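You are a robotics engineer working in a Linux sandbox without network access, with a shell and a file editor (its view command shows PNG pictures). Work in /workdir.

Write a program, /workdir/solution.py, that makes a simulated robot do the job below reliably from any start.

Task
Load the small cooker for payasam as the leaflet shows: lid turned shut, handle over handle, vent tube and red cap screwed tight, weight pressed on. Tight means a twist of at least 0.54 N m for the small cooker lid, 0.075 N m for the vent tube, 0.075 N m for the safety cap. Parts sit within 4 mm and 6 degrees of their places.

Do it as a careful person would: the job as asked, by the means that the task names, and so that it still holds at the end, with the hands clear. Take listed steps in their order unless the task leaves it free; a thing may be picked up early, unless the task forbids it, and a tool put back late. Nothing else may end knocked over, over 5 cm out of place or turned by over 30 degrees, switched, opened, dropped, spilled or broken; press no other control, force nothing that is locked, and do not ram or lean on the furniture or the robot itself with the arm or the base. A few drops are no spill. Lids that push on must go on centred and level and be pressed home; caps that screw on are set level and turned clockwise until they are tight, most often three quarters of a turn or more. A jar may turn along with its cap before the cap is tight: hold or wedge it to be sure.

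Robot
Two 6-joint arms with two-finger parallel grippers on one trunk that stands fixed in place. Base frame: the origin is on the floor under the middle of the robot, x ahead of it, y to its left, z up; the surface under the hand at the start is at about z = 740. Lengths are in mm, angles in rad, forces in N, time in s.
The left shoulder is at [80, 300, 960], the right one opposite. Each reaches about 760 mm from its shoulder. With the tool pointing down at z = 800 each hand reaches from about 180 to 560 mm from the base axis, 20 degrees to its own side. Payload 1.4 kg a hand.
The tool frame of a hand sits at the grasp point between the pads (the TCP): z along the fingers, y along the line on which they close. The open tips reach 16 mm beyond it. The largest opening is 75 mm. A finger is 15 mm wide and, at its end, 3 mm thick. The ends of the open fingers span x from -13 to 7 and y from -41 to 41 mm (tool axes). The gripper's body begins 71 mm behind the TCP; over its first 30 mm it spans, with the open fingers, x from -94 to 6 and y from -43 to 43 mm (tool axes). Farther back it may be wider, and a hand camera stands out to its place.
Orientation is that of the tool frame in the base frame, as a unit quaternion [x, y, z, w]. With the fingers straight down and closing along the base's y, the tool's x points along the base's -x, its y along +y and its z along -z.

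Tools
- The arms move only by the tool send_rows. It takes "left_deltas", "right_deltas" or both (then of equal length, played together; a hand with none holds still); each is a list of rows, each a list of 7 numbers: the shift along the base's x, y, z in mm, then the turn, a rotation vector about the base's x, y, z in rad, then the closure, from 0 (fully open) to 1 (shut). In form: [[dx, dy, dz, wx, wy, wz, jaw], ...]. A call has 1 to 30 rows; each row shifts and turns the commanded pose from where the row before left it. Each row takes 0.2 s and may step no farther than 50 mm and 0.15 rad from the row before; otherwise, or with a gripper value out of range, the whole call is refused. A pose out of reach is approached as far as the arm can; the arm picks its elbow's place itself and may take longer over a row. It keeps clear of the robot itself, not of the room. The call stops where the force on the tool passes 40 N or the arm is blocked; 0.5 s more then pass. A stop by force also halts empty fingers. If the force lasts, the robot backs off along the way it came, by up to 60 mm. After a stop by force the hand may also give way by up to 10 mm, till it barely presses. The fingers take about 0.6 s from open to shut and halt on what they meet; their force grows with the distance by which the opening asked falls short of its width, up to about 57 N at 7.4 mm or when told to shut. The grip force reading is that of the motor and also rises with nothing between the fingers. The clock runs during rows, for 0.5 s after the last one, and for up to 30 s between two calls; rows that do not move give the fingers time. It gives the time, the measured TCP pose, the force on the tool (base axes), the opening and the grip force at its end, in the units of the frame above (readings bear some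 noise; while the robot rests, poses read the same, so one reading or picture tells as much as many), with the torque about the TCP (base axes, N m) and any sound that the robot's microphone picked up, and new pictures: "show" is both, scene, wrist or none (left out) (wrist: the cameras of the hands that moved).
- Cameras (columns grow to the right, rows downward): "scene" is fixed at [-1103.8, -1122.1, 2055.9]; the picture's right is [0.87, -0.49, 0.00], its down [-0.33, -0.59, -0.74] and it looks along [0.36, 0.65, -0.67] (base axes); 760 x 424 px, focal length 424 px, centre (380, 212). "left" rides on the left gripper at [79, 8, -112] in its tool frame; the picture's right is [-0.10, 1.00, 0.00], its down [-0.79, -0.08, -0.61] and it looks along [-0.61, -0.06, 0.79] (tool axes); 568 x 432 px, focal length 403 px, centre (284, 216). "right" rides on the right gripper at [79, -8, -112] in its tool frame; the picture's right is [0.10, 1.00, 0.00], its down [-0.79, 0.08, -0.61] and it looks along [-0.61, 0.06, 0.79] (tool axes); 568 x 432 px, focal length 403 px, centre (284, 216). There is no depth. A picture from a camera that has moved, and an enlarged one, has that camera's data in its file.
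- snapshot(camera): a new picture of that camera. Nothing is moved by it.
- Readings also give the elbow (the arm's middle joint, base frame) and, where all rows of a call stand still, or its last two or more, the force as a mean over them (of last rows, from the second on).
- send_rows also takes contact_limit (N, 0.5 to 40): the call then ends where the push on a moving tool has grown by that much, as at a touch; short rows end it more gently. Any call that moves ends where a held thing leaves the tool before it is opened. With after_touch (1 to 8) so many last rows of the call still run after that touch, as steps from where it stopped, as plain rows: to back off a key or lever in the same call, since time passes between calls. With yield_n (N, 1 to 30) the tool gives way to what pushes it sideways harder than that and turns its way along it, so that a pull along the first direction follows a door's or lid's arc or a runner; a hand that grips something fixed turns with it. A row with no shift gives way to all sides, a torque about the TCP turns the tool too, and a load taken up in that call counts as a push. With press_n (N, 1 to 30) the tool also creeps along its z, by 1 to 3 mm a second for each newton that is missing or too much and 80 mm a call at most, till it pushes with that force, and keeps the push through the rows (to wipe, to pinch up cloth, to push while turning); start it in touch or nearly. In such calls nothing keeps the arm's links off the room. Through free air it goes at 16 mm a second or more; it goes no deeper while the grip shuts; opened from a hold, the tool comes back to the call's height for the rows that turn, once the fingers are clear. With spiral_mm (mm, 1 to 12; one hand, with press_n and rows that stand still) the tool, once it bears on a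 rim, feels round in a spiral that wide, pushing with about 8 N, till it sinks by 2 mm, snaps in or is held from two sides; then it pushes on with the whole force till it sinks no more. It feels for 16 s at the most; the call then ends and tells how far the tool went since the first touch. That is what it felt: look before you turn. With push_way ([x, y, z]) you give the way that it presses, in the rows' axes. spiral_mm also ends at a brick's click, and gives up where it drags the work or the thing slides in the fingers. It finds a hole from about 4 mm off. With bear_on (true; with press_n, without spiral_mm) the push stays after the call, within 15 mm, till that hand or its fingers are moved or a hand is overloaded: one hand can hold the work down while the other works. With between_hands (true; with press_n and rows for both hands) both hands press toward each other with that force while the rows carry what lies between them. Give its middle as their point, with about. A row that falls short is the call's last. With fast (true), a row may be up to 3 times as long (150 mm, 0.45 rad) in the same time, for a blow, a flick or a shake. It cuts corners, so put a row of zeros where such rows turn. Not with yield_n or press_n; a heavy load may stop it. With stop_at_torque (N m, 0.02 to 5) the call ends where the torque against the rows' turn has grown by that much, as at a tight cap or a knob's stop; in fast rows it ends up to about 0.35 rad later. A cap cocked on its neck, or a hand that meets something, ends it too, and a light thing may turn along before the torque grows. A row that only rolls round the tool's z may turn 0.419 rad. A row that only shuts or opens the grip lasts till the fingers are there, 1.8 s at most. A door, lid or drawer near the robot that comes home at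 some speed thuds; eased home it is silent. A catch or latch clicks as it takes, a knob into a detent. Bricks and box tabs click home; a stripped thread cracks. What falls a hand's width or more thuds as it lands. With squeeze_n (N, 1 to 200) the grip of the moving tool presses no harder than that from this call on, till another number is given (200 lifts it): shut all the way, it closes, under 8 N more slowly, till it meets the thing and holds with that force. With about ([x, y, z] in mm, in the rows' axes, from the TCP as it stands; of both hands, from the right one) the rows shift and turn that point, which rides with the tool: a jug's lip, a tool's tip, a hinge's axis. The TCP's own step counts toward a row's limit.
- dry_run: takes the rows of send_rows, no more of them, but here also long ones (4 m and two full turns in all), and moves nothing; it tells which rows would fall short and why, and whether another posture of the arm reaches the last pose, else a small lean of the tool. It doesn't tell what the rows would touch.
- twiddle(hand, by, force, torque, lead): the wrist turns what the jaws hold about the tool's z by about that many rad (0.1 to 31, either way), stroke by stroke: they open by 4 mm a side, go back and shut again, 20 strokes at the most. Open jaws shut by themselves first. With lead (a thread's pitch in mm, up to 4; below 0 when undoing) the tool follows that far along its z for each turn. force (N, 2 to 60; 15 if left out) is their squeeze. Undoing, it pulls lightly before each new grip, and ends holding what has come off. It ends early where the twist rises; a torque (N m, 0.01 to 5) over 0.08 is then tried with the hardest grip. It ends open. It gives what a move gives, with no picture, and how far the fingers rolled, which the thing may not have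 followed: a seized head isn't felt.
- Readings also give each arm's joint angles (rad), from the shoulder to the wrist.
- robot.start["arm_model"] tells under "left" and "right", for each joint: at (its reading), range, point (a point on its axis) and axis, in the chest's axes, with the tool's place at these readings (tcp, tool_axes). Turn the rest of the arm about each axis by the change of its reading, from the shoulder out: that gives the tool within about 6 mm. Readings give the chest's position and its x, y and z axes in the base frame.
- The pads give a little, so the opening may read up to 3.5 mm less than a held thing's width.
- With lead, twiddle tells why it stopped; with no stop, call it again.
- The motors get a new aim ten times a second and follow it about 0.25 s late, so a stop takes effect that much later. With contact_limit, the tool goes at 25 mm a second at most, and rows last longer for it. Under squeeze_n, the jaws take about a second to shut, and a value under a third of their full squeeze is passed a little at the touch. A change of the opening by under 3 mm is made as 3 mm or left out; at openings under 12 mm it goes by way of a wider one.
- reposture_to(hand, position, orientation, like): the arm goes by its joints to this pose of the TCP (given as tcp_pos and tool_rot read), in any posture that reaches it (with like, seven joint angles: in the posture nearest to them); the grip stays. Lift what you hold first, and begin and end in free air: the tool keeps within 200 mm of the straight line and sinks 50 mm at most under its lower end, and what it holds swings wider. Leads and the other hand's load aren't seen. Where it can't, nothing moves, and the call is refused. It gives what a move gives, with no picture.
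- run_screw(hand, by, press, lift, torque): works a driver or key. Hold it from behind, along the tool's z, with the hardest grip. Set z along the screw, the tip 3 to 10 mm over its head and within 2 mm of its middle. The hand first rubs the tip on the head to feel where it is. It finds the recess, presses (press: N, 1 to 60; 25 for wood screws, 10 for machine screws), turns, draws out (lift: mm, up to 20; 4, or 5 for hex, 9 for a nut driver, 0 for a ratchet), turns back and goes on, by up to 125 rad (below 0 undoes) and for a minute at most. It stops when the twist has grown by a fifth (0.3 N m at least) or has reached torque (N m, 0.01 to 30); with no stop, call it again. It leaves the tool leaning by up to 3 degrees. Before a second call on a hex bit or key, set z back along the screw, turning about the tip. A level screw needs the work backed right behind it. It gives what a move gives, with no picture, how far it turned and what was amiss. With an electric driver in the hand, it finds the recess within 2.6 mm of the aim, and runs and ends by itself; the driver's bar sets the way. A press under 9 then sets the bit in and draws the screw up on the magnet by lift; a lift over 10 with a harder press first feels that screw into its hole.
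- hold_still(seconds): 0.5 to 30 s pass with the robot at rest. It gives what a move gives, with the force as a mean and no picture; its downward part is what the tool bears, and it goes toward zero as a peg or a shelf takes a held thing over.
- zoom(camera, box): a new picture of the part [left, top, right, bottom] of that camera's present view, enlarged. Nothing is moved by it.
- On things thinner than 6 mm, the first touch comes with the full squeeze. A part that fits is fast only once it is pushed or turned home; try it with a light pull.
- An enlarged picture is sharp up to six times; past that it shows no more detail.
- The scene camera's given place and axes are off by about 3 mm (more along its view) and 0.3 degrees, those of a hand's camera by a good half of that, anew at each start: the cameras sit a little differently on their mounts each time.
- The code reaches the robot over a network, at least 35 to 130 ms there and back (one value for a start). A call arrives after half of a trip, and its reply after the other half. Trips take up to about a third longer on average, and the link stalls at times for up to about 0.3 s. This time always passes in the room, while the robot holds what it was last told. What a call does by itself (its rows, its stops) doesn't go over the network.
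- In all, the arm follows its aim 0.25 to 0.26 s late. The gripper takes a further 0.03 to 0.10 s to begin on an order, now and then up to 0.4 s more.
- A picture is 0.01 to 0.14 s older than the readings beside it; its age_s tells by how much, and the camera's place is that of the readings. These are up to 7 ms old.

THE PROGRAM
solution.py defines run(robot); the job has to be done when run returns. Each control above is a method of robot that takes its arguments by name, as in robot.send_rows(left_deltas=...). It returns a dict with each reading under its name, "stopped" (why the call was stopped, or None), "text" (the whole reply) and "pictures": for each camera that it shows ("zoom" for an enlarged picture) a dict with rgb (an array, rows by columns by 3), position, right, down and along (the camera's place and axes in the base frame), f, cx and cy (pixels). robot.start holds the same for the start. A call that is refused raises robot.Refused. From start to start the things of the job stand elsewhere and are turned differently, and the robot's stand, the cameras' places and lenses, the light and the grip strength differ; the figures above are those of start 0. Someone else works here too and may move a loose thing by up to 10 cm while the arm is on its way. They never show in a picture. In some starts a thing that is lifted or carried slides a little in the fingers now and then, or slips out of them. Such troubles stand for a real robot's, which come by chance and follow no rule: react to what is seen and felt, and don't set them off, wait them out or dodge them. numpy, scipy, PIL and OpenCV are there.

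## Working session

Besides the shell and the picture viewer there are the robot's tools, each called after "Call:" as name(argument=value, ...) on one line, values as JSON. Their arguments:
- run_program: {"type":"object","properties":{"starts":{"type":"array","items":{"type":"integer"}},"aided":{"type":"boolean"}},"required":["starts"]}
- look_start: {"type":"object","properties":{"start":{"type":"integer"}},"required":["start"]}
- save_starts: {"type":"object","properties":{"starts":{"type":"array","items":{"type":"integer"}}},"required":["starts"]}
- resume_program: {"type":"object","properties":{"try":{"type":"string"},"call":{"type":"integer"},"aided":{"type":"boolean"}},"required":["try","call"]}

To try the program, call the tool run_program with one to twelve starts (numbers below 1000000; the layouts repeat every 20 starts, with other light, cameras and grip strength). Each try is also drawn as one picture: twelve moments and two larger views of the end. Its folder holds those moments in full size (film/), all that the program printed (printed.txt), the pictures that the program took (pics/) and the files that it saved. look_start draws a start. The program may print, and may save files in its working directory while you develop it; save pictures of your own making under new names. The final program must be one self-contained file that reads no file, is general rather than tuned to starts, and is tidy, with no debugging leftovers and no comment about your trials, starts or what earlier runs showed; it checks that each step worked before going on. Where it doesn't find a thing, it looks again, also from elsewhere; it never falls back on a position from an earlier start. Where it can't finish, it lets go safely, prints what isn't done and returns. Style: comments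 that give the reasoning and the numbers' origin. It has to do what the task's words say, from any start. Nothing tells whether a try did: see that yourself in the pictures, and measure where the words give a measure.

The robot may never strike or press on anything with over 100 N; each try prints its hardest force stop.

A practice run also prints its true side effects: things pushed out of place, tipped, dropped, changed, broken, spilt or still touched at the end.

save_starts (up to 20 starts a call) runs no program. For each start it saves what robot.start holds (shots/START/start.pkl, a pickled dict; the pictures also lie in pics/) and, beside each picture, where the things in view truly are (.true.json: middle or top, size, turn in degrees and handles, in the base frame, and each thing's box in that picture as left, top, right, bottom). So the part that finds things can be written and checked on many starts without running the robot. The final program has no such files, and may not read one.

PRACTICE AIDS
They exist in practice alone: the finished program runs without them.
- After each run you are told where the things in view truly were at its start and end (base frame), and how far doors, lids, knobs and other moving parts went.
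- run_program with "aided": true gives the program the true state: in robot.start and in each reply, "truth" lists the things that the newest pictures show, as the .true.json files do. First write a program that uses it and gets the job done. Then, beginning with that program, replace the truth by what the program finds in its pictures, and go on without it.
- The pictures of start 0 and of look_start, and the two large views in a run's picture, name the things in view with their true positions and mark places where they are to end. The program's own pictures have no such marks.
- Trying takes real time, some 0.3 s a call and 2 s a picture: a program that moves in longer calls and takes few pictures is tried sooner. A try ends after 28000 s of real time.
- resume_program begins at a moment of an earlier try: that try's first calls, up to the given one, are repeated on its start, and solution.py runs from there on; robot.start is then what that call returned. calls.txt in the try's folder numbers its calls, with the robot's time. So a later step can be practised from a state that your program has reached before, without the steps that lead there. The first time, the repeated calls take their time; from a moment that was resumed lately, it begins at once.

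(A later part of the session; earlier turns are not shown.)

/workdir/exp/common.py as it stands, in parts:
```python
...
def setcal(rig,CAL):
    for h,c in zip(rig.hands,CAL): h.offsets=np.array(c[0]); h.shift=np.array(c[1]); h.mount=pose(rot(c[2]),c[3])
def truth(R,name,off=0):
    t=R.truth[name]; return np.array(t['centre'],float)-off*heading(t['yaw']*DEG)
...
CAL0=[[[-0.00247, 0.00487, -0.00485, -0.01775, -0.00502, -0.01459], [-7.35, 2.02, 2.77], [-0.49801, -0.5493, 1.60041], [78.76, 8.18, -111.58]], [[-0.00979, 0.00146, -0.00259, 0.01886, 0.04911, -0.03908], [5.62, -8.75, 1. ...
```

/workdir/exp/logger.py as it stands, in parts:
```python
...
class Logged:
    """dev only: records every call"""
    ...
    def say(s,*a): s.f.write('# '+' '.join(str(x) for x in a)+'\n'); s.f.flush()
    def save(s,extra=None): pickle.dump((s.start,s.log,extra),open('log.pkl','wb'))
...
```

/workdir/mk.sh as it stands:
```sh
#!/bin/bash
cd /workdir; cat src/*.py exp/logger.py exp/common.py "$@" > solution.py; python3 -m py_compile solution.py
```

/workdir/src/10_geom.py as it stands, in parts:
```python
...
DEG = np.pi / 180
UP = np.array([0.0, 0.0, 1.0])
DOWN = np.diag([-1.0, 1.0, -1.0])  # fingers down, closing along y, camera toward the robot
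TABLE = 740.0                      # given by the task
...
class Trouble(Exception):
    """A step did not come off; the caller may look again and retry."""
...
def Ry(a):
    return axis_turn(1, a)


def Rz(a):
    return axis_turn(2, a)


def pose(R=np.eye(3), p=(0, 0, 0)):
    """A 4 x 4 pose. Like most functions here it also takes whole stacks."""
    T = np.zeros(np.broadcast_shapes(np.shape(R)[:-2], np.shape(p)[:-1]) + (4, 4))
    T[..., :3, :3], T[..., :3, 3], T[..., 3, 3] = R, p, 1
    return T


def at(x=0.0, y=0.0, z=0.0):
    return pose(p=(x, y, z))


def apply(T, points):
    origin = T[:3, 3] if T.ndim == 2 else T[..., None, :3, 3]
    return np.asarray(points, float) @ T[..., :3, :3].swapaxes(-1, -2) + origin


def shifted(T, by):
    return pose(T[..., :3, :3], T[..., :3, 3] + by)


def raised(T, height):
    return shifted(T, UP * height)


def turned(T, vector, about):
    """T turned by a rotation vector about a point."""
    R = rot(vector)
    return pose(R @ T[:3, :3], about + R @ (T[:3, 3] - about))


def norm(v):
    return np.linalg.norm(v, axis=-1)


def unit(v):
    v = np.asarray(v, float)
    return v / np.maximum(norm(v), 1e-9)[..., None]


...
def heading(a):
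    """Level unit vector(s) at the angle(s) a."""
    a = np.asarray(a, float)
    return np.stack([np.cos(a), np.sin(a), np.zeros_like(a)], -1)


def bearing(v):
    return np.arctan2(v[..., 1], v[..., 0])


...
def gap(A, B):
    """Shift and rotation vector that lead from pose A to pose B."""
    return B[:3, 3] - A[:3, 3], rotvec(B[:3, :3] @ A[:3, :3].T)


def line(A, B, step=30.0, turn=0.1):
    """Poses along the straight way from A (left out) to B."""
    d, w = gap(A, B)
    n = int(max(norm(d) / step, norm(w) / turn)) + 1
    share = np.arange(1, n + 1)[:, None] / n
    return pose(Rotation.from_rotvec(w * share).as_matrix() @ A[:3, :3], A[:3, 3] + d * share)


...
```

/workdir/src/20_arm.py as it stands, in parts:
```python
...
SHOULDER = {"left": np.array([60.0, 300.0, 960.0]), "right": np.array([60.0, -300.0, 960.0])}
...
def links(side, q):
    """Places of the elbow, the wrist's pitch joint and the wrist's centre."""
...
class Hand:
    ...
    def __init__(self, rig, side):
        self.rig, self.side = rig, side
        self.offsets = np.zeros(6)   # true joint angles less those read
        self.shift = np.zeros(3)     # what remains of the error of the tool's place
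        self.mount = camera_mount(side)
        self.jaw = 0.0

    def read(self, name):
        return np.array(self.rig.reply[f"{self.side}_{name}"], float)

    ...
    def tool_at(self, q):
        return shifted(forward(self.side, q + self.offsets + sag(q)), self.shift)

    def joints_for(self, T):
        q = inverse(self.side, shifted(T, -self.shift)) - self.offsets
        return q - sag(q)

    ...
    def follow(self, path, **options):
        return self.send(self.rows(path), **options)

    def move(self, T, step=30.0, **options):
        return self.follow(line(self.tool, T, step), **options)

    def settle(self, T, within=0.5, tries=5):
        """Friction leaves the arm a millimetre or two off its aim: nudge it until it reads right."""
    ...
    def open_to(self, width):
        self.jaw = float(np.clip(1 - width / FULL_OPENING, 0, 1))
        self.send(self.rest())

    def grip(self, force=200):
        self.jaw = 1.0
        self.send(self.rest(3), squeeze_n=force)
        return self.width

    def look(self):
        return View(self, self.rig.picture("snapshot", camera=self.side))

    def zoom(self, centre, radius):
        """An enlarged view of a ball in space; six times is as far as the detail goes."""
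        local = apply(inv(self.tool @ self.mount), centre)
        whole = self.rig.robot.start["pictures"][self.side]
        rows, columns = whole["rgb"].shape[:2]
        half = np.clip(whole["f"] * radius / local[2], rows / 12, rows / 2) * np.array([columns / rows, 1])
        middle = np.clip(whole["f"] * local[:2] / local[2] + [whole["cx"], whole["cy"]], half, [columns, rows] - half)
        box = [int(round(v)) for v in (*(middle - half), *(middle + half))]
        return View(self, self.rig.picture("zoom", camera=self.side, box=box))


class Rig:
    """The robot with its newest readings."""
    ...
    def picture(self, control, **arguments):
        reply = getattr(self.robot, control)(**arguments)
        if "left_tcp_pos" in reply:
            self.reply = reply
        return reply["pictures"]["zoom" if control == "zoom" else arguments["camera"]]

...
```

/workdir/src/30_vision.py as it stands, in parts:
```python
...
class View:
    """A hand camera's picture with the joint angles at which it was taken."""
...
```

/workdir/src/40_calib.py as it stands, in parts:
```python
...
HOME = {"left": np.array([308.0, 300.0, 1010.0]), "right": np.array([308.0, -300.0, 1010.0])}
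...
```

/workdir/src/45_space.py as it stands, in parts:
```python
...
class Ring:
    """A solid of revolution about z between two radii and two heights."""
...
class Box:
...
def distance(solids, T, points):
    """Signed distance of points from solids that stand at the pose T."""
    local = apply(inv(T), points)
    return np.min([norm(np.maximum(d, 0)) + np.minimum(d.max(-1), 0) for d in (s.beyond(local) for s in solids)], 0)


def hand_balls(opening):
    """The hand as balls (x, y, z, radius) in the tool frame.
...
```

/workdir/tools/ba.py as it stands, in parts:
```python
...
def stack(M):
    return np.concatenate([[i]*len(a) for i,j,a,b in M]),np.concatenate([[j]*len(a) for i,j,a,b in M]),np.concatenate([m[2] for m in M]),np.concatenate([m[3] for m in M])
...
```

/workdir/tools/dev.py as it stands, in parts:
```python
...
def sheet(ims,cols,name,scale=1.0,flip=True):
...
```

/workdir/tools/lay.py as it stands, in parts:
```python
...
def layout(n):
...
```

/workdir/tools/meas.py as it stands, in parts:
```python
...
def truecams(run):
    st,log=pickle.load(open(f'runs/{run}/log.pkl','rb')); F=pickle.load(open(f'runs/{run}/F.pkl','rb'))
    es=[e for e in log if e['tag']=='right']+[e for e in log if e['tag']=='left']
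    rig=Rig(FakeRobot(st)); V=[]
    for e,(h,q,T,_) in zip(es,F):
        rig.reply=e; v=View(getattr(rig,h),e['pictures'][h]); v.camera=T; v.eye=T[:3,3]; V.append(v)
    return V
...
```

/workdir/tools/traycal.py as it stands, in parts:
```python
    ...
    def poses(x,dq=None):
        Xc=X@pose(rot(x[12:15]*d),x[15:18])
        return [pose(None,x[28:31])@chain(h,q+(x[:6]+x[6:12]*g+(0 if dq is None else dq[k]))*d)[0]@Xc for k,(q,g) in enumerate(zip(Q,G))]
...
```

```bash
cd /workdir && cat >> src/45_space.py <<'E'


class Thing:
    """A part with the room it takes. Its frame has the origin in the middle of its underside."""

    def __init__(self, name, solids, T=None):
        self.name, self.solids, self.T = name, solids, T
        self.corners = np.concatenate([solid.corners() for solid in solids])

    @property
    def place(self):
        return self.T[:3, 3]

    @property
    def yaw(self):
        return bearing(self.T[:3, 0])


ROOMY = 30.0  # more clearance than this is not worth telling apart
# The table, and the robot's own platform, trunk and shoulders as dry_run outlines them.
FIXTURES = [Thing("table", [Box((0, 1200), (-1200, 1200), (640, TABLE))], at()),
            Thing("robot", [Box((-100, 152), (-465, 465), (700, 860)), Box((-100, 80), (-100, 100), (700, 1600))], at()),
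            *(Thing("shoulder", [Ring(0, 52, -110, 50)], pose(p=point)) for point in SHOULDER.values())]


def arm_balls(hand, q):
    elbow, pitch, wrist = links(hand.side, q)
    return np.stack([wrist] + [pitch + (elbow - pitch) * share for share in (0, 0.25, 0.5, 0.75, 1)], -2)


def clearance(hand, poses, things, opening=None, load=None):
    """For each tool pose the least distance of arm, hand and load from the things and the other arm.

    load holds the points of a carried thing in the tool frame.
    """
    balls = hand_balls(hand.width if opening is None else opening)
    if load is not None:
        balls = np.vstack([balls, np.pad(load, ((0, 0), (0, 1)))])
    flat = poses.reshape(-1, 4, 4)
    points = np.concatenate([apply(flat, balls[:, :3]), arm_balls(hand, hand.joints_for(flat))], 1)
    radii = np.concatenate([balls[:, 3], np.full(6, 45.0)])
    least = np.full(len(flat), ROOMY)
    low, high = (points - radii[:, None]).min(1) - ROOMY, (points + radii[:, None]).max(1) + ROOMY
    for thing in things + FIXTURES:
        corners = apply(thing.T, thing.corners)
        near = ((low < corners.max(0)) & (high > corners.min(0))).all(1)
        if near.any():
            least[near] = np.minimum(least[near], (distance(thing.solids, thing.T, points[near]) - radii).min(1))
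    other = hand.rig.other(hand)
    theirs = np.vstack([arm_balls(other, other.joints), apply(other.tool, [[-5, 0, -10], [-35, 0, -60], [-44, 0, -110], [70, 0, -120]])])
    between = norm(points[:, ::-5, None] - theirs) - radii[::-5, None] - 55
    return np.minimum(least, between.min((1, 2))).reshape(poses.shape[:-2])


def merit(hand, ways, things, need, ample=10.0, **grip):
    """How good each of the ways (a stack of pose sequences) is: 1 for ample room and reach, -inf if it fails."""
    margin = hand.margin(ways).min(-1)
    room = np.full(margin.shape, -np.inf)
    reached = margin > 0.04
    if reached.any():
        room[reached] = clearance(hand, ways[reached], things, **grip).min(-1)
    good = 0.4 * np.minimum(margin / 0.25, 1) + 0.6 * np.minimum((room - need) / (ample - need), 1)
    return np.where(room >= need, good, -np.inf)


def by_joints(hand, A, B):
    a, b = hand.joints_for(A), hand.joints_for(B)
    n = int(np.abs(b - a).max() / 0.07) + 1
    return hand.tool_at(a + (b - a) * np.arange(1, n + 1)[:, None] / n)


def lifted(hand, T, z):
    """T raised to the height z and drawn in toward the shoulder as far as the reach demands."""
    inward = unit((SHOULDER[hand.side] - T[:3, 3]) * [1, 1, 0])
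    options = shifted(raised(T, max(0, z - T[2, 3])), inward * np.arange(0, 300, 15)[:, None])
    reached = hand.margin(options) > 0.06
    return options[reached.argmax()] if reached.any() else T


def route(hand, goal, things, load=None, level=False):
    """Legs of a free way from the present pose to goal. A level load goes in straight lines only."""
    start = hand.tool
    need = min(15.0, clearance(hand, np.array([start, goal]), things, load=load).min() - 1)
    ready = pose(DOWN, HOME[hand.side])
    detours = [[]]
    for z in (830, 880, 930, 980, 1030):
        up, over = lifted(hand, start, z), lifted(hand, goal, z)
        detours += [[over], [up], [up, over]]
    if not level:
        detours += [[lifted(hand, start, z), ready, lifted(hand, goal, z)] for z in (0, 880, 980)]
    ways = [lambda A, B: line(A, B, 25.0, 0.08)] + ([] if level else [lambda A, B: by_joints(hand, A, B)])
    for stops in detours:
        legs = []
        for A, B in zip([start] + stops, stops + [goal]):
            free = (leg for leg in (way(A, B) for way in ways)
                    if hand.margin(leg).min() > 0.01 and clearance(hand, leg, things, load=load).min() >= need)
            legs.append(next(free, None))
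            if legs[-1] is None:
                break
        else:
            return legs
    raise Trouble(f"no free way for the {hand.side} hand")
E
cat >> exp/common.py <<'E'
def mkthings():
    pan=lambda n:Thing(n,[Ring(52,54.5,4,36),Ring(0,54,0,24)])
    tray=lambda n:Thing(n,[Box((-150,150),(-210,210),(0,4))]+[Box((s*147-3,s*147+3),(-210,210),(0,10.5)) for s in(1,-1)]+[Box((-150,150),(s*207-3,s*207+3),(0,10.5)) for s in(1,-1)])
    return {t.name:t for t in [Thing('small cooker',[Ring(75,78,0,122),Ring(75,89,118,122),Ring(0,78,0,4),Box((78,189),(-13,13),(85,100)),Box((-105,-78),(-25,25),(85,102))]),
      Thing('cooker grid',[Ring(57,60,8,18),Ring(0,60,7,11),Ring(0,52,0,8)]),pan('dal pan'),pan('jaggery pan'),
      Thing('pan cover',[Ring(0,56,0,10),Ring(0,30,0,12),Ring(0,10,12,26)]),Thing('rubber gasket',[Ring(70,85,5,10.5),Ring(70,73,0,5)]),
      Thing('small cooker lid',[Ring(0,93,0,18),Ring(0,75,0,28),Ring(0,45,0,36),Ring(0,9,0,41),Ring(0,3.3,0,50),Ring(0,9,0,41,-55),Ring(0,3.3,0,50,-55),Box((93,190),(-13,13),(3,17))]),
      Thing('vent tube',[Ring(0,10,0,13),Ring(0,6.5,13,18),Ring(0,4,18,32)]),Thing('safety cap',[Ring(0,10,0,15)]),Thing('whistle weight',[Ring(0,12.5,0,35)]),
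      tray('trayL'),tray('trayR'),Thing('cooker leaflet',[Box((0,60),(-210,210),(0,328))])]}
def from_truth(W,tl):
    for t in tl:
        n=t['name']; c=np.array(t['centre'],float); y=t['yaw']*DEG
        if n=='green tray': W['trayL' if c[1]>-100 else 'trayR'].T=pose(Rz(y+np.pi/2),[*c[:2],740])
        elif n=='cooker leaflet': W[n].T=pose(Rz(y+np.pi/2),[*c[:2],740])@at(-96)@pose(Ry(36*DEG))
        elif t['tilt']>45: W[n].T=pose(Rz(y+np.pi/2)@Ry(np.pi/2),c)@at(0,0,-t['size'][2]/2)
        else: W[n].T=pose(Rz(y),c-{'small cooker':42,'small cooker lid':48}.get(n,0)*heading(y)-UP*t['size'][2]/2)
class Exp:
    def __init__(s,robot,CAL):
        s.R=Logged(robot); s.rig=Rig(s.R); setcal(s.rig,CAL); s.W=mkthings(); s.load={}
        for h in s.rig.hands: h.jaw=0. if h.width>70 else 1.
        from_truth(s.W,robot.start.get('truth') or []); s.see()
    def see(s,*names,cam='scene'):
        tl=s.R.snapshot(camera=cam)['truth']; from_truth(s.W,tl); c=s.W['small cooker'].place
        for t in tl:
            if t['name'] in names: s.R.say('   TRUTH',t['name'],'rel',s.W[t['name']].place-[*c[:2],0],'yaw',t['yaw'],'tilt',t['tilt'],t['foot_top_z'],{k:v for k,v in t.items() if k not in('name','centre','size','yaw','tilt','foot_top_z','box')})
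    def obst(s,*skip): return [t for n,t in s.W.items() if t.T is not None and n not in skip]
    def go(s,h,T,skip=(),load=None,level=False):
        rows=[];path=[]
        for leg in route(h,T,s.obst(*skip),load,level): path+=list(leg)+[leg[-1]]
        r=h.follow(path)
        if r: s.R.say('STOPPED',r)
    def park(s,h): s.go(h,pose(DOWN,[260,430 if h.side=='left' else -460,1000]))
def pinch(r,top,depth,tau,flip,phi=0):
    """tool in thing frame"""
    Rt=Ry(-tau)@DOWN; B=hand_balls(3)[:,:3]@Rt.T; k=B[:,2].argmin()
    return pose(Rz(phi))@pose(Rt,[-B[k,0]*0,flip*r,top-depth-B[k,2]])
E
cat > exp/e6.py <<'E'
def ringmove(E,h,name,r,top,depth,foot,z0,rho,taus=(15,20,25),squeeze=200,dz=0,off=(0,0)):
    W=E.W; R=E.R; t=W[name]; pot=W['small cooker']; best=(-np.inf,); ph=np.arange(0,360,10)*DEG
    for flip in(1,-1):
        for tau in taus:
            G=pinch(r,top,depth,tau*DEG,flip)
            P=t.T@pose(Rz(ph))@G; mp=merit(h,np.stack([P,raised(P,45)],1),E.obst(name),1,8,opening=24)
            O=pose(p=pot.place+UP*z0+[*off,0])@pose(Rz(ph))@turned(at(),[flip*rho*DEG,0,0],np.array([0,-flip*foot,0]))
            Q=O@G; up=pot.place[2]+122+12-O[0,2,3]
            mq=merit(h,np.stack([Q,raised(Q,max(up,30))],1),[pot,W['cooker leaflet']],-3,10,opening=6)
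            if mp.max()+2*mq.max()>best[0]: best=(mp.max()+2*mq.max(),flip,tau,G,P[mp.argmax()],Q[mq.argmax()],max(up,30))
    m,flip,tau,G,P,Q,up=best; R.say(name,'plan',m,flip,tau,P[:3,3],Q[:3,3],'clear',clearance(h,Q[None],[pot],6))
    h.open_to(24); E.go(h,raised(P,45)); h.settle(raised(P,45),1,3); h.move(raised(P,14),10); h.settle(raised(P,14),.7,3); h.move(P,5); h.settle(P,1,2)
    R.say('at pick',gap(P,h.tool)[0],h.force); w=h.grip(squeeze); R.say('grip',w,h.force,gap(P,h.tool)[0]); E.see(name)
    h.move(raised(P,45),8); h.settle(raised(P,45),1,2); E.see(name); R.say('lifted',h.width,h.force); h.look()
    load=apply(inv(G),t.corners); E.go(h,raised(Q,up),(name,),load,True); h.settle(raised(Q,up),1,3); h.look(); E.see(name)
    h.move(raised(Q,12),10); h.settle(raised(Q,12),.7,3); R.say('above',h.force); h.look(); E.see(name,cam=h.side)
    s=h.move(raised(Q,dz),2); R.say('down',s,gap(Q,h.tool)[0],h.force); E.see(name,cam=h.side)
    h.open_to(w+7); R.say('open',h.width,h.force); E.see(name,cam=h.side)
    h.move(raised(Q,up),10); h.look(); E.see(name,'small cooker',cam=h.side)
def run(robot):
    E=Exp(robot,CAL0); h=E.rig.right
    ringmove(E,h,'cooker grid',58.5,18,6,50,4,13)
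    ringmove(E,h,'dal pan',53.3,36,10.5,50,15,7)
    ringmove(E,h,'jaggery pan',53.3,36,10.5,50,47,3)
    E.park(h); E.R.save()
E
./mk.sh exp/e6.py
```

```text
(no output)
```

Call:
resume_program(try="008_start0", call=34, aided=true)

```text
start 0: the program crashed; ended at 54 s after 1 calls; force stops 0; side effects: none; picture: runs/011_start0/film.png
truly, at the start (base frame, mm): small cooker middle [395.0, -180.0, 801.0], turned 180.0 degrees; cooker grid middle [454.0, 11.0, 753.0], turned 84.0 degrees; dal pan middle [310.0, -365.0, 762.0], turned 90.0 degrees; jaggery pan middle [460.0, -365.0, 762.0], turned 90.0 degrees; pan cover middle [295.0, 29.0, 757.0], turned 84.0 degrees; rubber gasket middle [439.0, -609.0, 749.0], turned -110.0 degrees; small cooker lid middle [397.0, 215.0, 769.0], turned -96.0 degrees; vent tube middle [561.0, -339.0, 750.0], turned 65.0 degrees; safety cap middle [418.0, -455.0, 751.0], turned -110.0 degrees; whistle weight middle [222.0, -461.0, 752.0], turned 89.0 degrees; green tray middle [390.0, 159.0, 746.0], turned -96.0 degrees; green tray middle [385.0, -505.0, 746.0], turned -90.0 degrees; cooker leaflet middle [702.0, -187.0, 873.0], turned -93.0 degrees
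truly, at the end (base frame, mm): small cooker middle [395.0, -180.0, 801.0], turned 180.0 degrees; cooker grid middle [454.0, 11.0, 753.0], turned 84.0 degrees; dal pan middle [310.0, -365.0, 762.0], turned 90.0 degrees; jaggery pan middle [460.0, -365.0, 762.0], turned 90.0 degrees; pan cover middle [295.0, 29.0, 757.0], turned 84.0 degrees; rubber gasket middle [439.0, -609.0, 749.0], turned -110.0 degrees; small cooker lid middle [397.0, 215.0, 769.0], turned -96.0 degrees; vent tube middle [561.0, -339.0, 750.0], turned 65.0 degrees; safety cap middle [418.0, -455.0, 751.0], turned -110.0 degrees; whistle weight middle [222.0, -461.0, 752.0], turned 89.0 degrees; green tray middle [385.0, -505.0, 746.0], turned -90.0 degrees; green tray middle [390.0, 159.0, 746.0], turned -96.0 degrees
Traceback (most recent call last):
  File "solution.py", line 897, in run
    ringmove(E,h,'cooker grid',58.5,18,6,50,4,13)
    ~~~~~~~~^^^^^^^^^^^^^^^^^^^^^^^^^^^^^^^^^^^^^
  File "solution.py", line 884, in ringmove
    mq=merit(h,np.stack([Q,raised(Q,max(up,30))],1),[pot,W['cooker leaflet']],-3,10,opening=6)
  File "solution.py", line 744, in merit
    room[reached] = clearance(hand, ways[reached], things, **grip).min(-1)
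                    ~~~~~~~~~^^^^^^^^^^^^^^^^^^^^^^^^^^^^^^^^^^^^^
  File "solution.py", line 728, in clearance
    corners = apply(thing.T, thing.corners)
  File "solution.py", line 63, in apply
    origin = T[:3, 3] if T.ndim == 2 else T[..., None, :3, 3]
                         ^^^^^^
AttributeError: 'NoneType' object has no attribute 'ndim'
```

```bash
cd /workdir && python3 - <<'E'
import sys; sys.path.insert(0,'tools')
from lay import layout
d={n:[{k:t[k] for k in('name','centre','size','yaw','tilt')} for t in layout(n).values()] for n in range(20)}
open('exp/truths.py','w').write('LAYOUTS='+repr(d)+'\n')
E
sed -i 's#exp/common.py#exp/truths.py exp/common.py#' mk.sh
sed -i "s/def __init__(s,robot,CAL):/def __init__(s,robot,CAL,n=0):/; s/from_truth(s.W,robot.start.get('truth') or \[\]); s.see()/from_truth(s.W,LAYOUTS[n]); from_truth(s.W,robot.start.get('truth') or []); s.see()/" exp/common.py; ./mk.sh exp/e6.py
```

```text
(no output)
```

Call:
resume_program(try="008_start0", call=34, aided=true)

```text
start 0: the program crashed; ended at 74 s after 20 calls; force stops 0; side effects: sc grid is still touched; picture: runs/012_start0/film.png
truly, at the start (base frame, mm): small cooker middle [395.0, -180.0, 801.0], turned 180.0 degrees; cooker grid middle [454.0, 11.0, 753.0], turned 84.0 degrees; dal pan middle [310.0, -365.0, 762.0], turned 90.0 degrees; jaggery pan middle [460.0, -365.0, 762.0], turned 90.0 degrees; pan cover middle [295.0, 29.0, 757.0], turned 84.0 degrees; rubber gasket middle [439.0, -609.0, 749.0], turned -110.0 degrees; small cooker lid middle [397.0, 215.0, 769.0], turned -96.0 degrees; vent tube middle [561.0, -339.0, 750.0], turned 65.0 degrees; safety cap middle [418.0, -455.0, 751.0], turned -110.0 degrees; whistle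 weight middle [222.0, -461.0, 752.0], turned 89.0 degrees; green tray middle [390.0, 159.0, 746.0], turned -96.0 degrees; green tray middle [385.0, -505.0, 746.0], turned -90.0 degrees; cooker leaflet middle [702.0, -187.0, 873.0], turned -93.0 degrees
truly, at the end (base frame, mm): small cooker middle [395.0, -180.0, 801.0], turned 180.0 degrees; cooker grid middle [463.0, 14.0, 787.0], turned 94.0 degrees; dal pan middle [310.0, -365.0, 762.0], turned 90.0 degrees; jaggery pan middle [460.0, -365.0, 762.0], turned 90.0 degrees; pan cover middle [295.0, 29.0, 757.0], turned 84.0 degrees; rubber gasket middle [439.0, -609.0, 749.0], turned -110.0 degrees; small cooker lid middle [397.0, 215.0, 769.0], turned -96.0 degrees; whistle weight middle [222.0, -461.0, 752.0], turned 89.0 degrees; green tray middle [390.0, 159.0, 746.0], turned -96.0 degrees; cooker leaflet middle [702.0, -187.0, 873.0], turned -93.0 degrees
Traceback (most recent call last):
  File "solution.py", line 898, in run
    ringmove(E,h,'cooker grid',58.5,18,6,50,4,13)
    ~~~~~~~~^^^^^^^^^^^^^^^^^^^^^^^^^^^^^^^^^^^^^
  File "solution.py", line 890, in ringmove
    h.move(raised(P,45),8); h.settle(raised(P,45),1,2); E.see(name); R.say('lifted',h.width,h.force); h.look()
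                                                                                                      ~~~~~~^^
  File "solution.py", line 282, in look
    return View(self, self.rig.picture("snapshot", camera=self.side))
  File "solution.py", line 348, in __init__
    self.whole = hand.rig.robot.start["pictures"][hand.side]
                 ~~~~~~~~~~~~~~~~~~~~~~~~~~~~~~~~^^^^^^^^^^^
KeyError: 'right'
```

```bash
cd /workdir && python3 - <<'E'
s=open('src/20_arm.py').read()
s=s.replace('''        return View(self, self.rig.picture("snapshot", camera=self.side))''','''        self.whole = self.rig.picture("snapshot", camera=self.side)
        return View(self, self.whole)''').replace('''whole = self.rig.robot.start["pictures"][self.side]''','whole = self.whole').replace('''        self.jaw = 0.0
''','''        self.jaw = 0.0
        self.whole = None            # the newest picture that is not enlarged
''')
open('src/20_arm.py','w').write(s)
s=open('src/30_vision.py').read()
s=s.replace('hand.rig.robot.start["pictures"][hand.side]','hand.whole')
open('src/30_vision.py','w').write(s)
s=open('tools/meas.py').read()
s=s.replace("rig.reply=e; v=","rig.reply=e; getattr(rig,h).whole=e['pictures'][h]; v=")
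open('tools/meas.py','w').write(s)
E
./mk.sh exp/e6.py; cut -c1-170 runs/012_start0/log.txt
```

```text
1 snapshot {'camera': 'scene'}
# cooker grid plan 2.489719320103281 1 20 [460.11  69.18 773.12] [ 387.83 -180.    796.78] clear [4.47]
2 t55.1 send_rows right {'right_deltas': 1} p[269.2, -400.1, 1008.7] F[1.9, -0.6, -0.4] M[0.0, -0.03, -0.01] w24.1 g0.1  
3 t59.7 send_rows right {'right_deltas': 19} p[457.3, 77.0, 819.4] F[-2.2, -3.3, 1.5] M[0.0, 0.04, 0.03] w24.1 g0.0  
4 t60.5 send_rows right {'right_deltas': 1} p[460.6, 77.4, 817.4] F[2.4, 1.7, 0.1] M[0.0, 0.05, 0.03] w24.1 g0.0  
5 t61.3 send_rows right {'right_deltas': 1} p[461.4, 78.7, 820.5] F[-1.6, -2.1, -0.8] M[0.02, 0.0, -0.01] w24.1 g0.0  
6 t62.0 send_rows right {'right_deltas': 1} p[459.0, 76.0, 814.7] F[-1.3, -1.7, -0.7] M[0.08, -0.02, 0.03] w24.1 g0.2  
7 t63.2 send_rows right {'right_deltas': 3} p[460.9, 77.8, 790.4] F[-3.8, -3.5, -0.2] M[0.04, 0.0, 0.0] w24.1 g0.0  
8 t64.0 send_rows right {'right_deltas': 1} p[460.3, 75.5, 784.2] F[3.0, 2.5, -1.7] M[-0.02, 0.02, -0.01] w24.1 g0.0  
9 t64.8 send_rows right {'right_deltas': 1} p[460.3, 77.9, 786.6] F[-0.2, -0.1, -0.9] M[0.04, -0.03, -0.04] w24.1 g0.1  
10 t65.5 send_rows right {'right_deltas': 1} p[460.3, 77.8, 789.3] F[1.8, 1.5, -0.3] M[0.01, -0.01, -0.01] w24.1 g0.0  
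11 t66.9 send_rows right {'right_deltas': 4} p[460.3, 77.0, 778.8] F[-2.1, -2.1, 3.8] M[0.0, 0.0, -0.01] w24.4 g0.6  
12 t67.7 send_rows right {'right_deltas': 1} p[460.5, 76.4, 777.2] F[-3.9, -3.2, 8.9] M[-0.12, 0.02, -0.05] w24.4 g1.0  
13 t68.5 send_rows right {'right_deltas': 1} p[460.1, 76.6, 776.4] F[0.4, 1.9, 15.4] M[-0.2, 0.12, -0.02] w24.4 g1.0  
# at pick [ 0.15 -0.67  2.89] [ 0.4  1.9 15.4]
14 t69.8 send_rows right {'right_deltas': 3, 'squeeze_n': 200} p[459.8, 75.1, 776.8] F[-2.6, -2.5, 15.0] M[-0.11, 0.03, -0.04] w1.9 g57.2  
# grip 1.9 [-2.6 -2.5 15. ] [-0.16 -2.16  3.23]
15 snapshot {'camera': 'scene'}
#    TRUTH cooker grid rel [ 27. 189. 744.] yaw 93.0 tilt 0 [744.0, 763.0] {}
16 t71.7 send_rows right {'right_deltas': 6} p[459.8, 79.9, 804.7] F[0.3, -1.3, -1.8] M[0.07, -0.03, 0.03] w1.7 g57.0  
17 t72.6 send_rows right {'right_deltas': 1} p[459.2, 79.1, 818.7] F[-2.1, -2.0, 0.1] M[0.03, -0.02, 0.04] w1.7 g56.8  
18 t73.4 send_rows right {'right_deltas': 1} p[459.9, 77.3, 819.7] F[-2.7, -2.5, -1.6] M[0.03, 0.01, 0.0] w1.7 g57.5  
19 snapshot {'camera': 'scene'}
#    TRUTH cooker grid rel [ 27. 194. 778.] yaw 94.0 tilt 6 [771.0, 803.0] {}
# lifted 1.7 [-2.7 -2.5 -1.6]
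20 snapshot {'camera': 'right'}
```

Call:
resume_program(try="008_start0", call=34, aided=true)

```text
start 0: the program ran to its end; ended at 173 s after 106 calls; force stops 0; side effects: none; picture: runs/013_start0/film.png
truly, at the start (base frame, mm): small cooker middle [395.0, -180.0, 801.0], turned 180.0 degrees; cooker grid middle [454.0, 11.0, 753.0], turned 84.0 degrees; dal pan middle [310.0, -365.0, 762.0], turned 90.0 degrees; jaggery pan middle [460.0, -365.0, 762.0], turned 90.0 degrees; pan cover middle [295.0, 29.0, 757.0], turned 84.0 degrees; rubber gasket middle [439.0, -609.0, 749.0], turned -110.0 degrees; small cooker lid middle [397.0, 215.0, 769.0], turned -96.0 degrees; vent tube middle [561.0, -339.0, 750.0], turned 65.0 degrees; safety cap middle [418.0, -455.0, 751.0], turned -110.0 degrees; whistle weight middle [222.0, -461.0, 752.0], turned 89.0 degrees; green tray middle [390.0, 159.0, 746.0], turned -96.0 degrees; green tray middle [385.0, -505.0, 746.0], turned -90.0 degrees; cooker leaflet middle [702.0, -187.0, 873.0], turned -93.0 degrees
truly, at the end (base frame, mm): small cooker middle [393.0, -179.0, 801.0], turned -178.0 degrees; cooker grid middle [437.0, -169.0, 753.0], turned -170.0 degrees; jaggery pan middle [435.0, -172.0, 810.0], turned 62.0 degrees; pan cover middle [295.0, 29.0, 757.0], turned 84.0 degrees; rubber gasket middle [439.0, -609.0, 749.0], turned -110.0 degrees; small cooker lid middle [397.0, 215.0, 769.0], turned -96.0 degrees; safety cap middle [418.0, -455.0, 751.0], turned -110.0 degrees; whistle weight middle [222.0, -461.0, 752.0], turned 89.0 degrees; green tray middle [385.0, -505.0, 746.0], turned -90.0 degrees; green tray middle [390.0, 159.0, 746.0], turned -96.0 degrees
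```

```bash
cd /workdir && grep '^#' runs/013_start0/log.txt | cut -c1-200; cat > tools/pics.py <<'E'
import sys; sys.path.insert(0,'tools')
from dev import *
st,log,ex=pickle.load(open(f'runs/{sys.argv[1]}/log.pkl','rb'))
P=[(i+1,p) for i,(n,kw,r) in enumerate(log) for k,p in (r.get('pictures') or {}).items() if k!='scene']
sel=[int(a) for a in sys.argv[4:]]
if sel: P=[p for p in P if p[0] in sel]
print([p[0] for p in P]); ims=[]
for i,p in P[:24]:
    im=np.ascontiguousarray(cv2.resize(p['rgb'],(568,432))[::-1,::-1]); cv2.putText(im,str(i),(5,30),0,1,(255,255,0),2); ims.append(im)
sheet(ims,int(sys.argv[2]),'a',float(sys.argv[3]),flip=False)
E
python3 tools/pics.py 013_start0 6 .45
```

```text
# cooker grid plan 2.489719320103281 1 20 [460.11  69.18 773.12] [ 387.83 -180.    796.78] clear [4.47]
# at pick [ 0.15 -0.67  2.89] [ 0.4  1.9 15.4]
# grip 1.9 [-2.6 -2.5 15. ] [-0.16 -2.16  3.23]
#    TRUTH cooker grid rel [ 27. 189. 744.] yaw 93.0 tilt 0 [744.0, 763.0] {}
#    TRUTH cooker grid rel [ 27. 195. 778.] yaw 94.0 tilt 6 [771.0, 802.0] {}
# lifted 1.7 [-2. -1. -1.]
#    TRUTH cooker grid rel [  0.  10. 866.] yaw -169.0 tilt 18 [845.0, 905.0] {}
# above [-2.8  0.4  0.6]
#    TRUTH cooker grid rel [  2.  11. 760.] yaw -169.0 tilt 18 [739.0, 799.0] {}
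# down None [-0.7   0.88  2.63] [-0.1 -0.9  5.7]
#    TRUTH cooker grid rel [  2.  10. 755.] yaw -170.0 tilt 13 [739.0, 789.0] {}
# open 9.4 [ 2.1 -2.1  2.5]
#    TRUTH cooker grid rel [  3.03   9.53 744.  ] yaw -170.0 tilt 0 [744.0, 762.0] {}
#    TRUTH small cooker rel [  0.   0. 740.] yaw -178.0 tilt 0 [740.0, 862.0] {}
#    TRUTH cooker grid rel [  3.03   9.53 744.  ] yaw -170.0 tilt 0 [744.0, 762.0] {}
# dal pan plan 2.503537860908333 1 20 [ 360.09 -346.77  786.62] [ 481.59 -169.31  809.89] clear [4.62]
# at pick [-0.3   0.03  0.15] [-0.2  0.   0.9]
# grip 3.1 [ 1.1 -0.2  2.7] [-0.4   0.04 -0.04]
#    TRUTH dal pan rel [-124.97 -187.47  744.  ] yaw 90.0 tilt 0 [744.0, 780.0] {}
#    TRUTH dal pan rel [-124.97 -187.47  788.  ] yaw 90.0 tilt 0 [788.0, 824.0] {}
# lifted 3.1 [ 1.2 -0.2 -2.5]
#    TRUTH dal pan rel [ -1.97  -1.47 872.  ] yaw 80.0 tilt 7 [864.0, 916.0] {}
# above [ 1.1  0.5 -2.5]
#    TRUTH dal pan rel [ -1.97  -1.47 770.  ] yaw 81.0 tilt 7 [761.0, 814.0] {}
# down None [-1.67  0.47  2.89] [0.8 1.  2. ]
#    TRUTH dal pan rel [ -3.97  -3.47 764.  ] yaw 81.0 tilt 5 [758.0, 807.0] {}
# open 10.3 [-0.8 -1.   0.6]
#    TRUTH dal pan rel [ -0.97  -1.47 759.  ] yaw 81.0 tilt 4 [755.0, 800.0] {}
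#    TRUTH small cooker rel [  0.   0. 740.] yaw -178.0 tilt 0 [740.0, 862.0] {}
#    TRUTH dal pan rel [ -0.97  -1.47 759.  ] yaw 81.0 tilt 4 [755.0, 800.0] {}
# jaggery pan plan 2.6748286592451676 -1 20 [ 513.3  -365.    786.62] [ 482.83 -194.95  834.97] clear [6.48]
# at pick [ 0.93  0.01 -0.65] [-0.2  0.1 -0.3]
# grip 2.5 [-0.9  0.5  0. ] [-0.15  0.12 -0.62]
#    TRUTH jaggery pan rel [  24.03 -180.47  744.  ] yaw 82.0 tilt 0 [744.0, 781.0] {}
#    TRUTH jaggery pan rel [  24.03 -181.47  790.  ] yaw 82.0 tilt 0 [790.0, 826.0] {}
# lifted 2.5 [-2.1  0.1 -1.7]
#    TRUTH jaggery pan rel [  0.03   6.53 874.  ] yaw 62.0 tilt 3 [871.0, 914.0] {}
# above [-0.3  0.  -1.9]
#    TRUTH jaggery pan rel [  0.03   6.53 802.  ] yaw 62.0 tilt 3 [798.0, 841.0] {}
# down None [-0.97  1.38  1.4 ] [ 1.7 -0.3  2.2]
#    TRUTH jaggery pan rel [ -0.97   6.53 793.  ] yaw 62.0 tilt 1 [791.0, 831.0] {}
# open 9.0 [ 0.1 -0.1  0.4]
#    TRUTH jaggery pan rel [  0.03   5.53 792.  ] yaw 62.0 tilt 3 [788.0, 832.0] {}
#    TRUTH small cooker rel [  0.   0. 740.] yaw -178.0 tilt 0 [740.0, 862.0] {}
#    TRUTH jaggery pan rel [  0.03   5.53 792.  ] yaw 62.0 tilt 3 [788.0, 832.0] {}
[20, 24, 30, 31, 33, 35, 37, 38, 53, 57, 63, 64, 66, 68, 70, 71, 90, 93, 97, 98, 100, 102, 104, 105]
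```

View /workdir/pics/a.png

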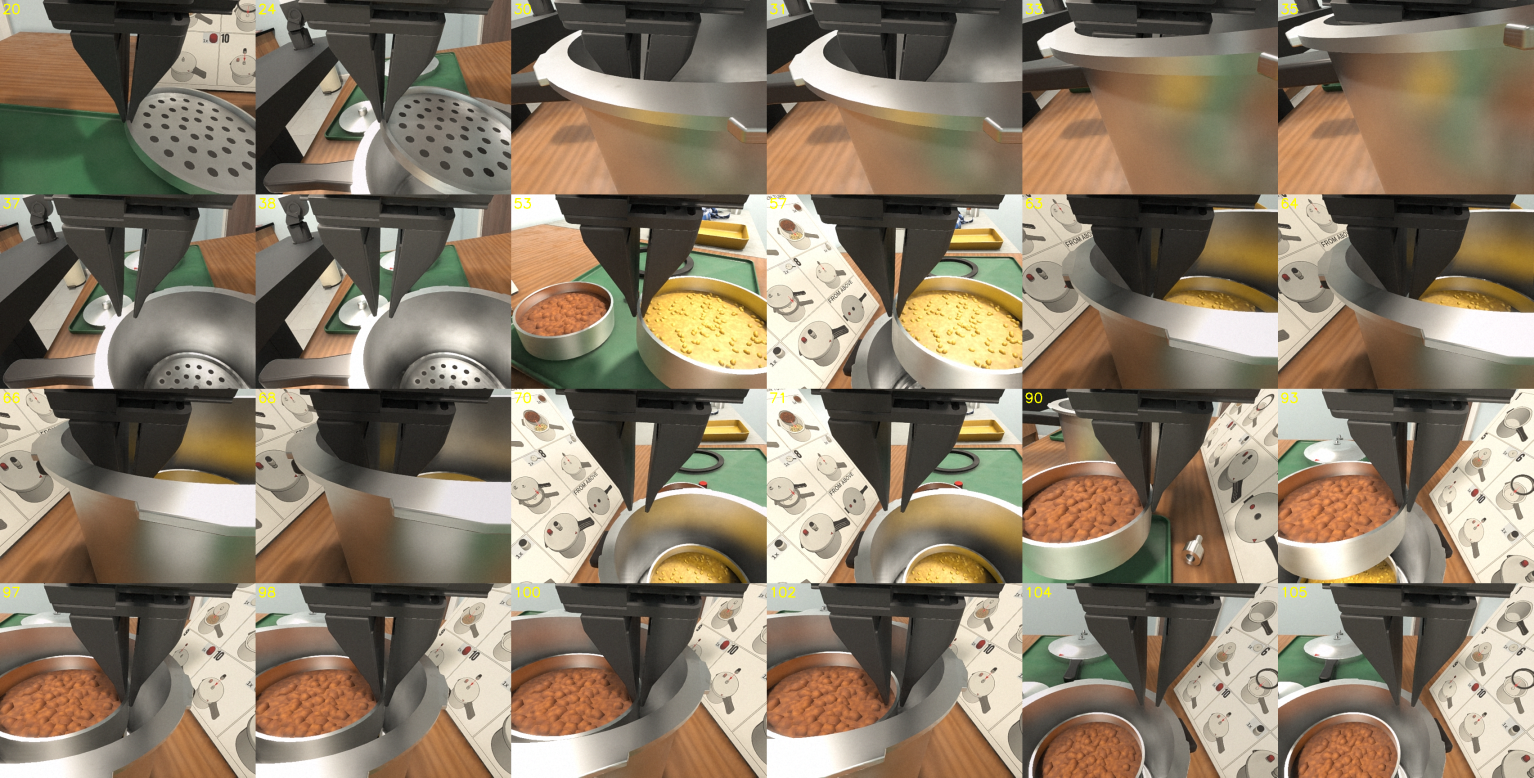

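```bash
cd /workdir && python3 - <<'E'
s=open('exp/common.py').read()
s=s.replace("[-B[k,0]*0,flip*r","[-B[k,0]+3,flip*r")
s+='''
def putdown(E,h,name,Q,G,up,zrel,dz=0,openby=7,release=True):
    W=E.W; R=E.R; t=W[name]
    load=apply(inv(G),t.corners); E.go(h,raised(Q,up),(name,),load,True); h.settle(raised(Q,up),1,3); h.look()
    h.move(raised(Q,12),10); h.settle(raised(Q,12),.7,3); E.see(name,cam=h.side)
    want=apply(Q@inv(G),t.corners); want=(want.min(0)+want.max(0))/2
    if name=='small cooker lid': d=(W['small cooker'].place-t.place)*[1,1,0]
    else: d=(want-R.truth[name]['centre'])*[1,1,0]
    Q=shifted(Q,d); R.say('correct',d); h.settle(raised(Q,12),.5,4); E.see(name,cam=h.side)
    s=h.move(raised(Q,dz),2); R.say('down',s,gap(Q,h.tool)[0],h.force); E.see(name,cam=h.side)
    if release:
        h.open_to(h.width+openby); R.say('open',h.width,h.force)
        h.move(raised(Q,up),10); h.look(); E.see(name,'small cooker',cam=h.side)
    return Q
def pickup(E,h,name,P,opening,squeeze=200):
    R=E.R
    h.open_to(opening); E.go(h,raised(P,45)); h.move(raised(P,14),10); h.settle(raised(P,14),.7,3); h.move(P,5)
    R.say('at pick',gap(P,h.tool)[0],h.force); w=h.grip(squeeze); R.say('grip',w,h.force,gap(P,h.tool)[0]); E.see(name,cam=h.side)
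    h.move(raised(P,45),8); h.settle(raised(P,45),1,2); E.see(name,cam=h.side); R.say('lifted',h.width,h.force)
def plan2(E,h,name,Gs,picks,places,opening,up,obst):
    best=(-np.inf,)
    for G in Gs:
        P=picks@G; mp=merit(h,np.stack([P,raised(P,45)],1),E.obst(name),0.5,8,opening=opening)
        Q=(places(G) if callable(places) else places)@G; mq=merit(h,np.stack([Q,raised(Q,up)],1),obst,-3,10,opening=opening-16)
        if mp.max()+2*mq.max()>best[0]: best=(mp.max()+2*mq.max(),G,P[mp.argmax()],Q[mq.argmax()])
    E.R.say(name,'plan',best[0],best[2][:3,3],best[3][:3,3],best[3][:3,2]); return best[1:]
SPIN=pose(Rz(np.arange(0,360,10)*DEG))
'''
open('exp/common.py','w').write(s)
E
cat > exp/e7.py <<'E'
def ringmove(E,h,name,r,top,depth,foot,z0,rho,taus=(15,20,25),opening=24):
    W=E.W; t=W[name]; pot=W['small cooker']
    Gs=[pinch(r,top,depth,tau*DEG,flip) for flip in(1,-1) for tau in taus]
    def places(G):
        flip=np.sign(G[1,3]); return pose(p=pot.place+UP*z0)@SPIN@turned(at(),[flip*rho*DEG,0,0],np.array([0,-flip*foot,0]))
    up=max(30,134-z0)
    G,P,Q=plan2(E,h,name,Gs,t.T@SPIN,places,opening,up,[pot,W['cooker leaflet']])
    pickup(E,h,name,P,opening); putdown(E,h,name,Q,G,up,z0)
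def run(robot):
    E=Exp(robot,CAL0); h=E.rig.right; W=E.W; pot=W['small cooker']
    ringmove(E,h,'cooker grid',58.5,18,5,50,6,13)
    ringmove(E,h,'dal pan',53.3,36,10.5,50,15,7)
    ringmove(E,h,'jaggery pan',53.3,36,10.5,50,47,3)
    n='pan cover'; Gs=[pose(Ry(-t*DEG)@DOWN,[0,0,20])@at(0,0,-9) for t in(10,20,30)]
    G,P,Q=plan2(E,h,n,Gs,W[n].T@SPIN,pose(p=pot.place+UP*78)@SPIN,40,60,[pot,W['cooker leaflet']])
    pickup(E,h,n,P,40); putdown(E,h,n,Q,G,60,78)
    ringmove(E,h,'rubber gasket',77.5,10.5,5,70,117,0,taus=(0,10,20),opening=34)
    E.park(h); E.R.save()
E
./mk.sh exp/e7.py
```

```text
(no output)
```

Call:
resume_program(try="008_start0", call=34, aided=true)

```text
start 0: the program crashed; ended at 213 s after 130 calls; force stops 0; side effects: none; picture: runs/014_start0/film.png
truly, at the start (base frame, mm): small cooker middle [395.0, -180.0, 801.0], turned 180.0 degrees; cooker grid middle [454.0, 11.0, 753.0], turned 84.0 degrees; dal pan middle [310.0, -365.0, 762.0], turned 90.0 degrees; jaggery pan middle [460.0, -365.0, 762.0], turned 90.0 degrees; pan cover middle [295.0, 29.0, 757.0], turned 84.0 degrees; rubber gasket middle [439.0, -609.0, 749.0], turned -110.0 degrees; small cooker lid middle [397.0, 215.0, 769.0], turned -96.0 degrees; vent tube middle [561.0, -339.0, 750.0], turned 65.0 degrees; safety cap middle [418.0, -455.0, 751.0], turned -110.0 degrees; whistle weight middle [222.0, -461.0, 752.0], turned 89.0 degrees; green tray middle [390.0, 159.0, 746.0], turned -96.0 degrees; green tray middle [385.0, -505.0, 746.0], turned -90.0 degrees; cooker leaflet middle [702.0, -187.0, 873.0], turned -93.0 degrees
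truly, at the end (base frame, mm): small cooker middle [394.0, -181.0, 801.0], turned 179.0 degrees; cooker grid middle [440.0, -185.0, 753.0], turned 129.0 degrees; pan cover middle [435.0, -182.0, 830.0], turned 0.0 degrees; rubber gasket middle [403.0, -604.0, 749.0], turned -109.0 degrees; small cooker lid middle [397.0, 215.0, 769.0], turned -96.0 degrees; whistle weight middle [222.0, -461.0, 752.0], turned 89.0 degrees; green tray middle [385.0, -505.0, 746.0], turned -90.0 degrees; green tray middle [390.0, 159.0, 746.0], turned -96.0 degrees; yellow tray middle [390.0, -915.0, 757.0], turned -90.0 degrees; cooker leaflet middle [702.0, -187.0, 873.0], turned -93.0 degrees
Traceback (most recent call last):
  File "solution.py", line 922, in run
    ringmove(E,h,'rubber gasket',77.5,10.5,5,70,117,0,taus=(0,10,20),opening=34)
    ~~~~~~~~^^^^^^^^^^^^^^^^^^^^^^^^^^^^^^^^^^^^^^^^^^^^^^^^^^^^^^^^^^^^^^^^^^^^
  File "solution.py", line 913, in ringmove
    pickup(E,h,name,P,opening); putdown(E,h,name,Q,G,up,z0)
    ~~~~~~^^^^^^^^^^^^^^^^^^^^
  File "solution.py", line 896, in pickup
    R.say('at pick',gap(P,h.tool)[0],h.force); w=h.grip(squeeze); R.say('grip',w,h.force,gap(P,h.tool)[0]); E.see(name,cam=h.side)
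                                                                                                            ~~~~~^^^^^^^^^^^^^^^^^
  File "solution.py", line 865, in see
    tl=s.R.snapshot(camera=cam)['truth']; from_truth(s.W,tl); c=s.W['small cooker'].place
                                          ~~~~~~~~~~^^^^^^^^
  File "solution.py", line 858, in from_truth
    else: W[n].T=pose(Rz(y),c-{'small cooker':42,'small cooker lid':48}.get(n,0)*heading(y)-UP*t['size'][2]/2)
          ~^^^
KeyError: 'yellow tray'
```

```bash
cd /workdir && d=$(ls -d runs/* | tail -1); echo $d; grep '^#' $d/log.txt | cut -c1-170; tail -1 $d/calls.txt
```

```text
runs/014_start0
# cooker grid plan 2.4280184418427773 [470.7   67.07 773.98] [ 413.03 -137.29  799.62] [ 0.26  0.39 -0.88]
# at pick [ 0.24 -0.22  3.98] [0.2 1.4 6.6]
# grip 1.9 [-3.8 -2.7  5.9] [ 0.43 -2.5   3.84]
#    TRUTH cooker grid rel [ 18. 191. 744.] yaw 83.0 tilt 0 [744.0, 762.0] {}
#    TRUTH cooker grid rel [ 19. 195. 775.] yaw 86.0 tilt 9 [766.0, 802.0] {}
# lifted 1.5 [-2.7 -2.5  0. ]
#    TRUTH cooker grid rel [ -1.   2. 760.] yaw 132.0 tilt 19 [739.0, 799.0] {}
# correct [ 3.05 -5.54 -0.  ]
#    TRUTH cooker grid rel [  1.  -4. 761.] yaw 132.0 tilt 20 [739.0, 800.0] {}
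# down None [0.91 0.38 1.64] [0.  0.3 2.8]
#    TRUTH cooker grid rel [  4.  -5. 756.] yaw 131.0 tilt 14 [740.0, 790.0] {}
# open 9.0 [-1.6 -0.6  0.9]
#    TRUTH small cooker rel [  0.   0. 740.] yaw 180.0 tilt 0 [740.0, 862.0] {}
#    TRUTH cooker grid rel [  3.  -4. 744.] yaw 130.0 tilt 0 [744.0, 762.0] {}
# dal pan plan 2.3191305661691044 [ 360.8  -348.73  786.62] [ 390.02 -186.16  809.89] [-0.17  0.32 -0.93]
# at pick [ 0.2   0.3  -0.79] [ 1.  -0.3  0.4]
# grip 3.4 [ 0.2 -0.6  0.1] [-0.5   0.41 -1.51]
#    TRUTH dal pan rel [-127. -187.  744.] yaw 92.0 tilt 0 [744.0, 780.0] {}
#    TRUTH dal pan rel [-126. -186.  790.] yaw 93.0 tilt 0 [790.0, 827.0] {}
# lifted 3.4 [ 2.4  0.  -2.8]
#    TRUTH dal pan rel [  1.   8. 774.] yaw -98.0 tilt 6 [767.0, 817.0] {}
# correct [ 1.77 -7.51 -0.  ]
#    TRUTH dal pan rel [  1.   1. 773.] yaw -97.0 tilt 6 [766.0, 817.0] {}
# down None [-0.88 -0.13  2.48] [-1.   0.  -1.1]
#    TRUTH dal pan rel [  1.   1. 765.] yaw -97.0 tilt 6 [758.0, 808.0] {}
# open 10.3 [0.3 0.6 0.5]
#    TRUTH small cooker rel [  0.   0. 740.] yaw 179.0 tilt 0 [740.0, 862.0] {}
#    TRUTH dal pan rel [  2.01   0.73 757.  ] yaw -98.0 tilt 1 [756.0, 793.0] {}
# jaggery pan plan 2.534601141379886 [ 414.14 -392.17  786.48] [ 475.4  -214.01  834.82] [ 0.31  0.29 -0.91]
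# at pick [-1.43  0.71  1.62] [0.  0.1 0.4]
# grip 2.5 [-1.8 -0.5  0.7] [-0.83  0.81  1.02]
#    TRUTH jaggery pan rel [  23.01 -184.27  744.  ] yaw 90.0 tilt 0 [744.0, 780.0] {}
#    TRUTH jaggery pan rel [  23.01 -184.27  786.  ] yaw 91.0 tilt 2 [784.0, 824.0] {}
# lifted 2.5 [-0.2 -0.3 -3.2]
#    TRUTH jaggery pan rel [  3.01   4.73 796.  ] yaw -160.0 tilt 6 [789.0, 840.0] {}
# correct [-3.86 -4.02 -0.  ]
#    TRUTH jaggery pan rel [ -2.99   0.73 797.  ] yaw -159.0 tilt 6 [790.0, 840.0] {}
# down None [1.15 0.84 3.37] [ 0.5 -2.3  2.2]
#    TRUTH jaggery pan rel [ -0.99   1.73 791.  ] yaw -159.0 tilt 3 [787.0, 831.0] {}
# open 9.2 [-1.1 -0.2  0.7]
#    TRUTH small cooker rel [  0.   0. 740.] yaw 179.0 tilt 0 [740.0, 862.0] {}
#    TRUTH jaggery pan rel [  0.01   0.73 788.  ] yaw -159.0 tilt 1 [787.0, 824.0] {}
# pan cover plan 3.0 [294.84  27.45 772.86] [ 434.43 -181.73  846.86] [ 0.17  0.   -0.98]
# at pick [0.11 0.3  2.23] [-0.6 -1.   6.8]
# grip 18.7 [-1.6 -0.1  9.6] [-2.39  0.2   2.3 ]
#    TRUTH pan cover rel [-142.99  210.73  744.  ] yaw 84.0 tilt 0 [744.0, 770.0] {}
#    TRUTH pan cover rel [-138.99  209.73  785.  ] yaw 84.0 tilt 1 [784.0, 811.0] {}
# lifted 18.3 [ 0.3 -0.1 -1.6]
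#    TRUTH pan cover rel [ -2.99   2.73 831.  ] yaw 0.0 tilt 2 [829.0, 859.0] {}
# correct [ 2.99 -2.73 -0.  ]
#    TRUTH pan cover rel [  0.01   0.73 831.  ] yaw 0.0 tilt 2 [829.0, 859.0] {}
# down None [-1.44 -0.97  0.17] [-0.9 -0.3  0.7]
#    TRUTH pan cover rel [ -0.99  -1.27 819.  ] yaw 0.0 tilt 2 [817.0, 847.0] {}
# open 25.2 [-1.7 -1.1 -0.2]
#    TRUTH small cooker rel [  0.   0. 740.] yaw 179.0 tilt 0 [740.0, 862.0] {}
#    TRUTH pan cover rel [ -0.99  -0.27 817.  ] yaw 0.0 tilt 1 [816.0, 844.0] {}
# rubber gasket plan 1.883076923076923 [ 477.75 -541.88  765.4 ] [ 409.49 -108.91  878.9 ] [ 0.  0. -1.]
# at pick [0.37 0.49 4.39] [-1.8  1.4  4.5]
# grip 0.0 [-2.7  1.3  0.9] [-0.62 -0.2   0.68]
164 213.2 s snapshot
```

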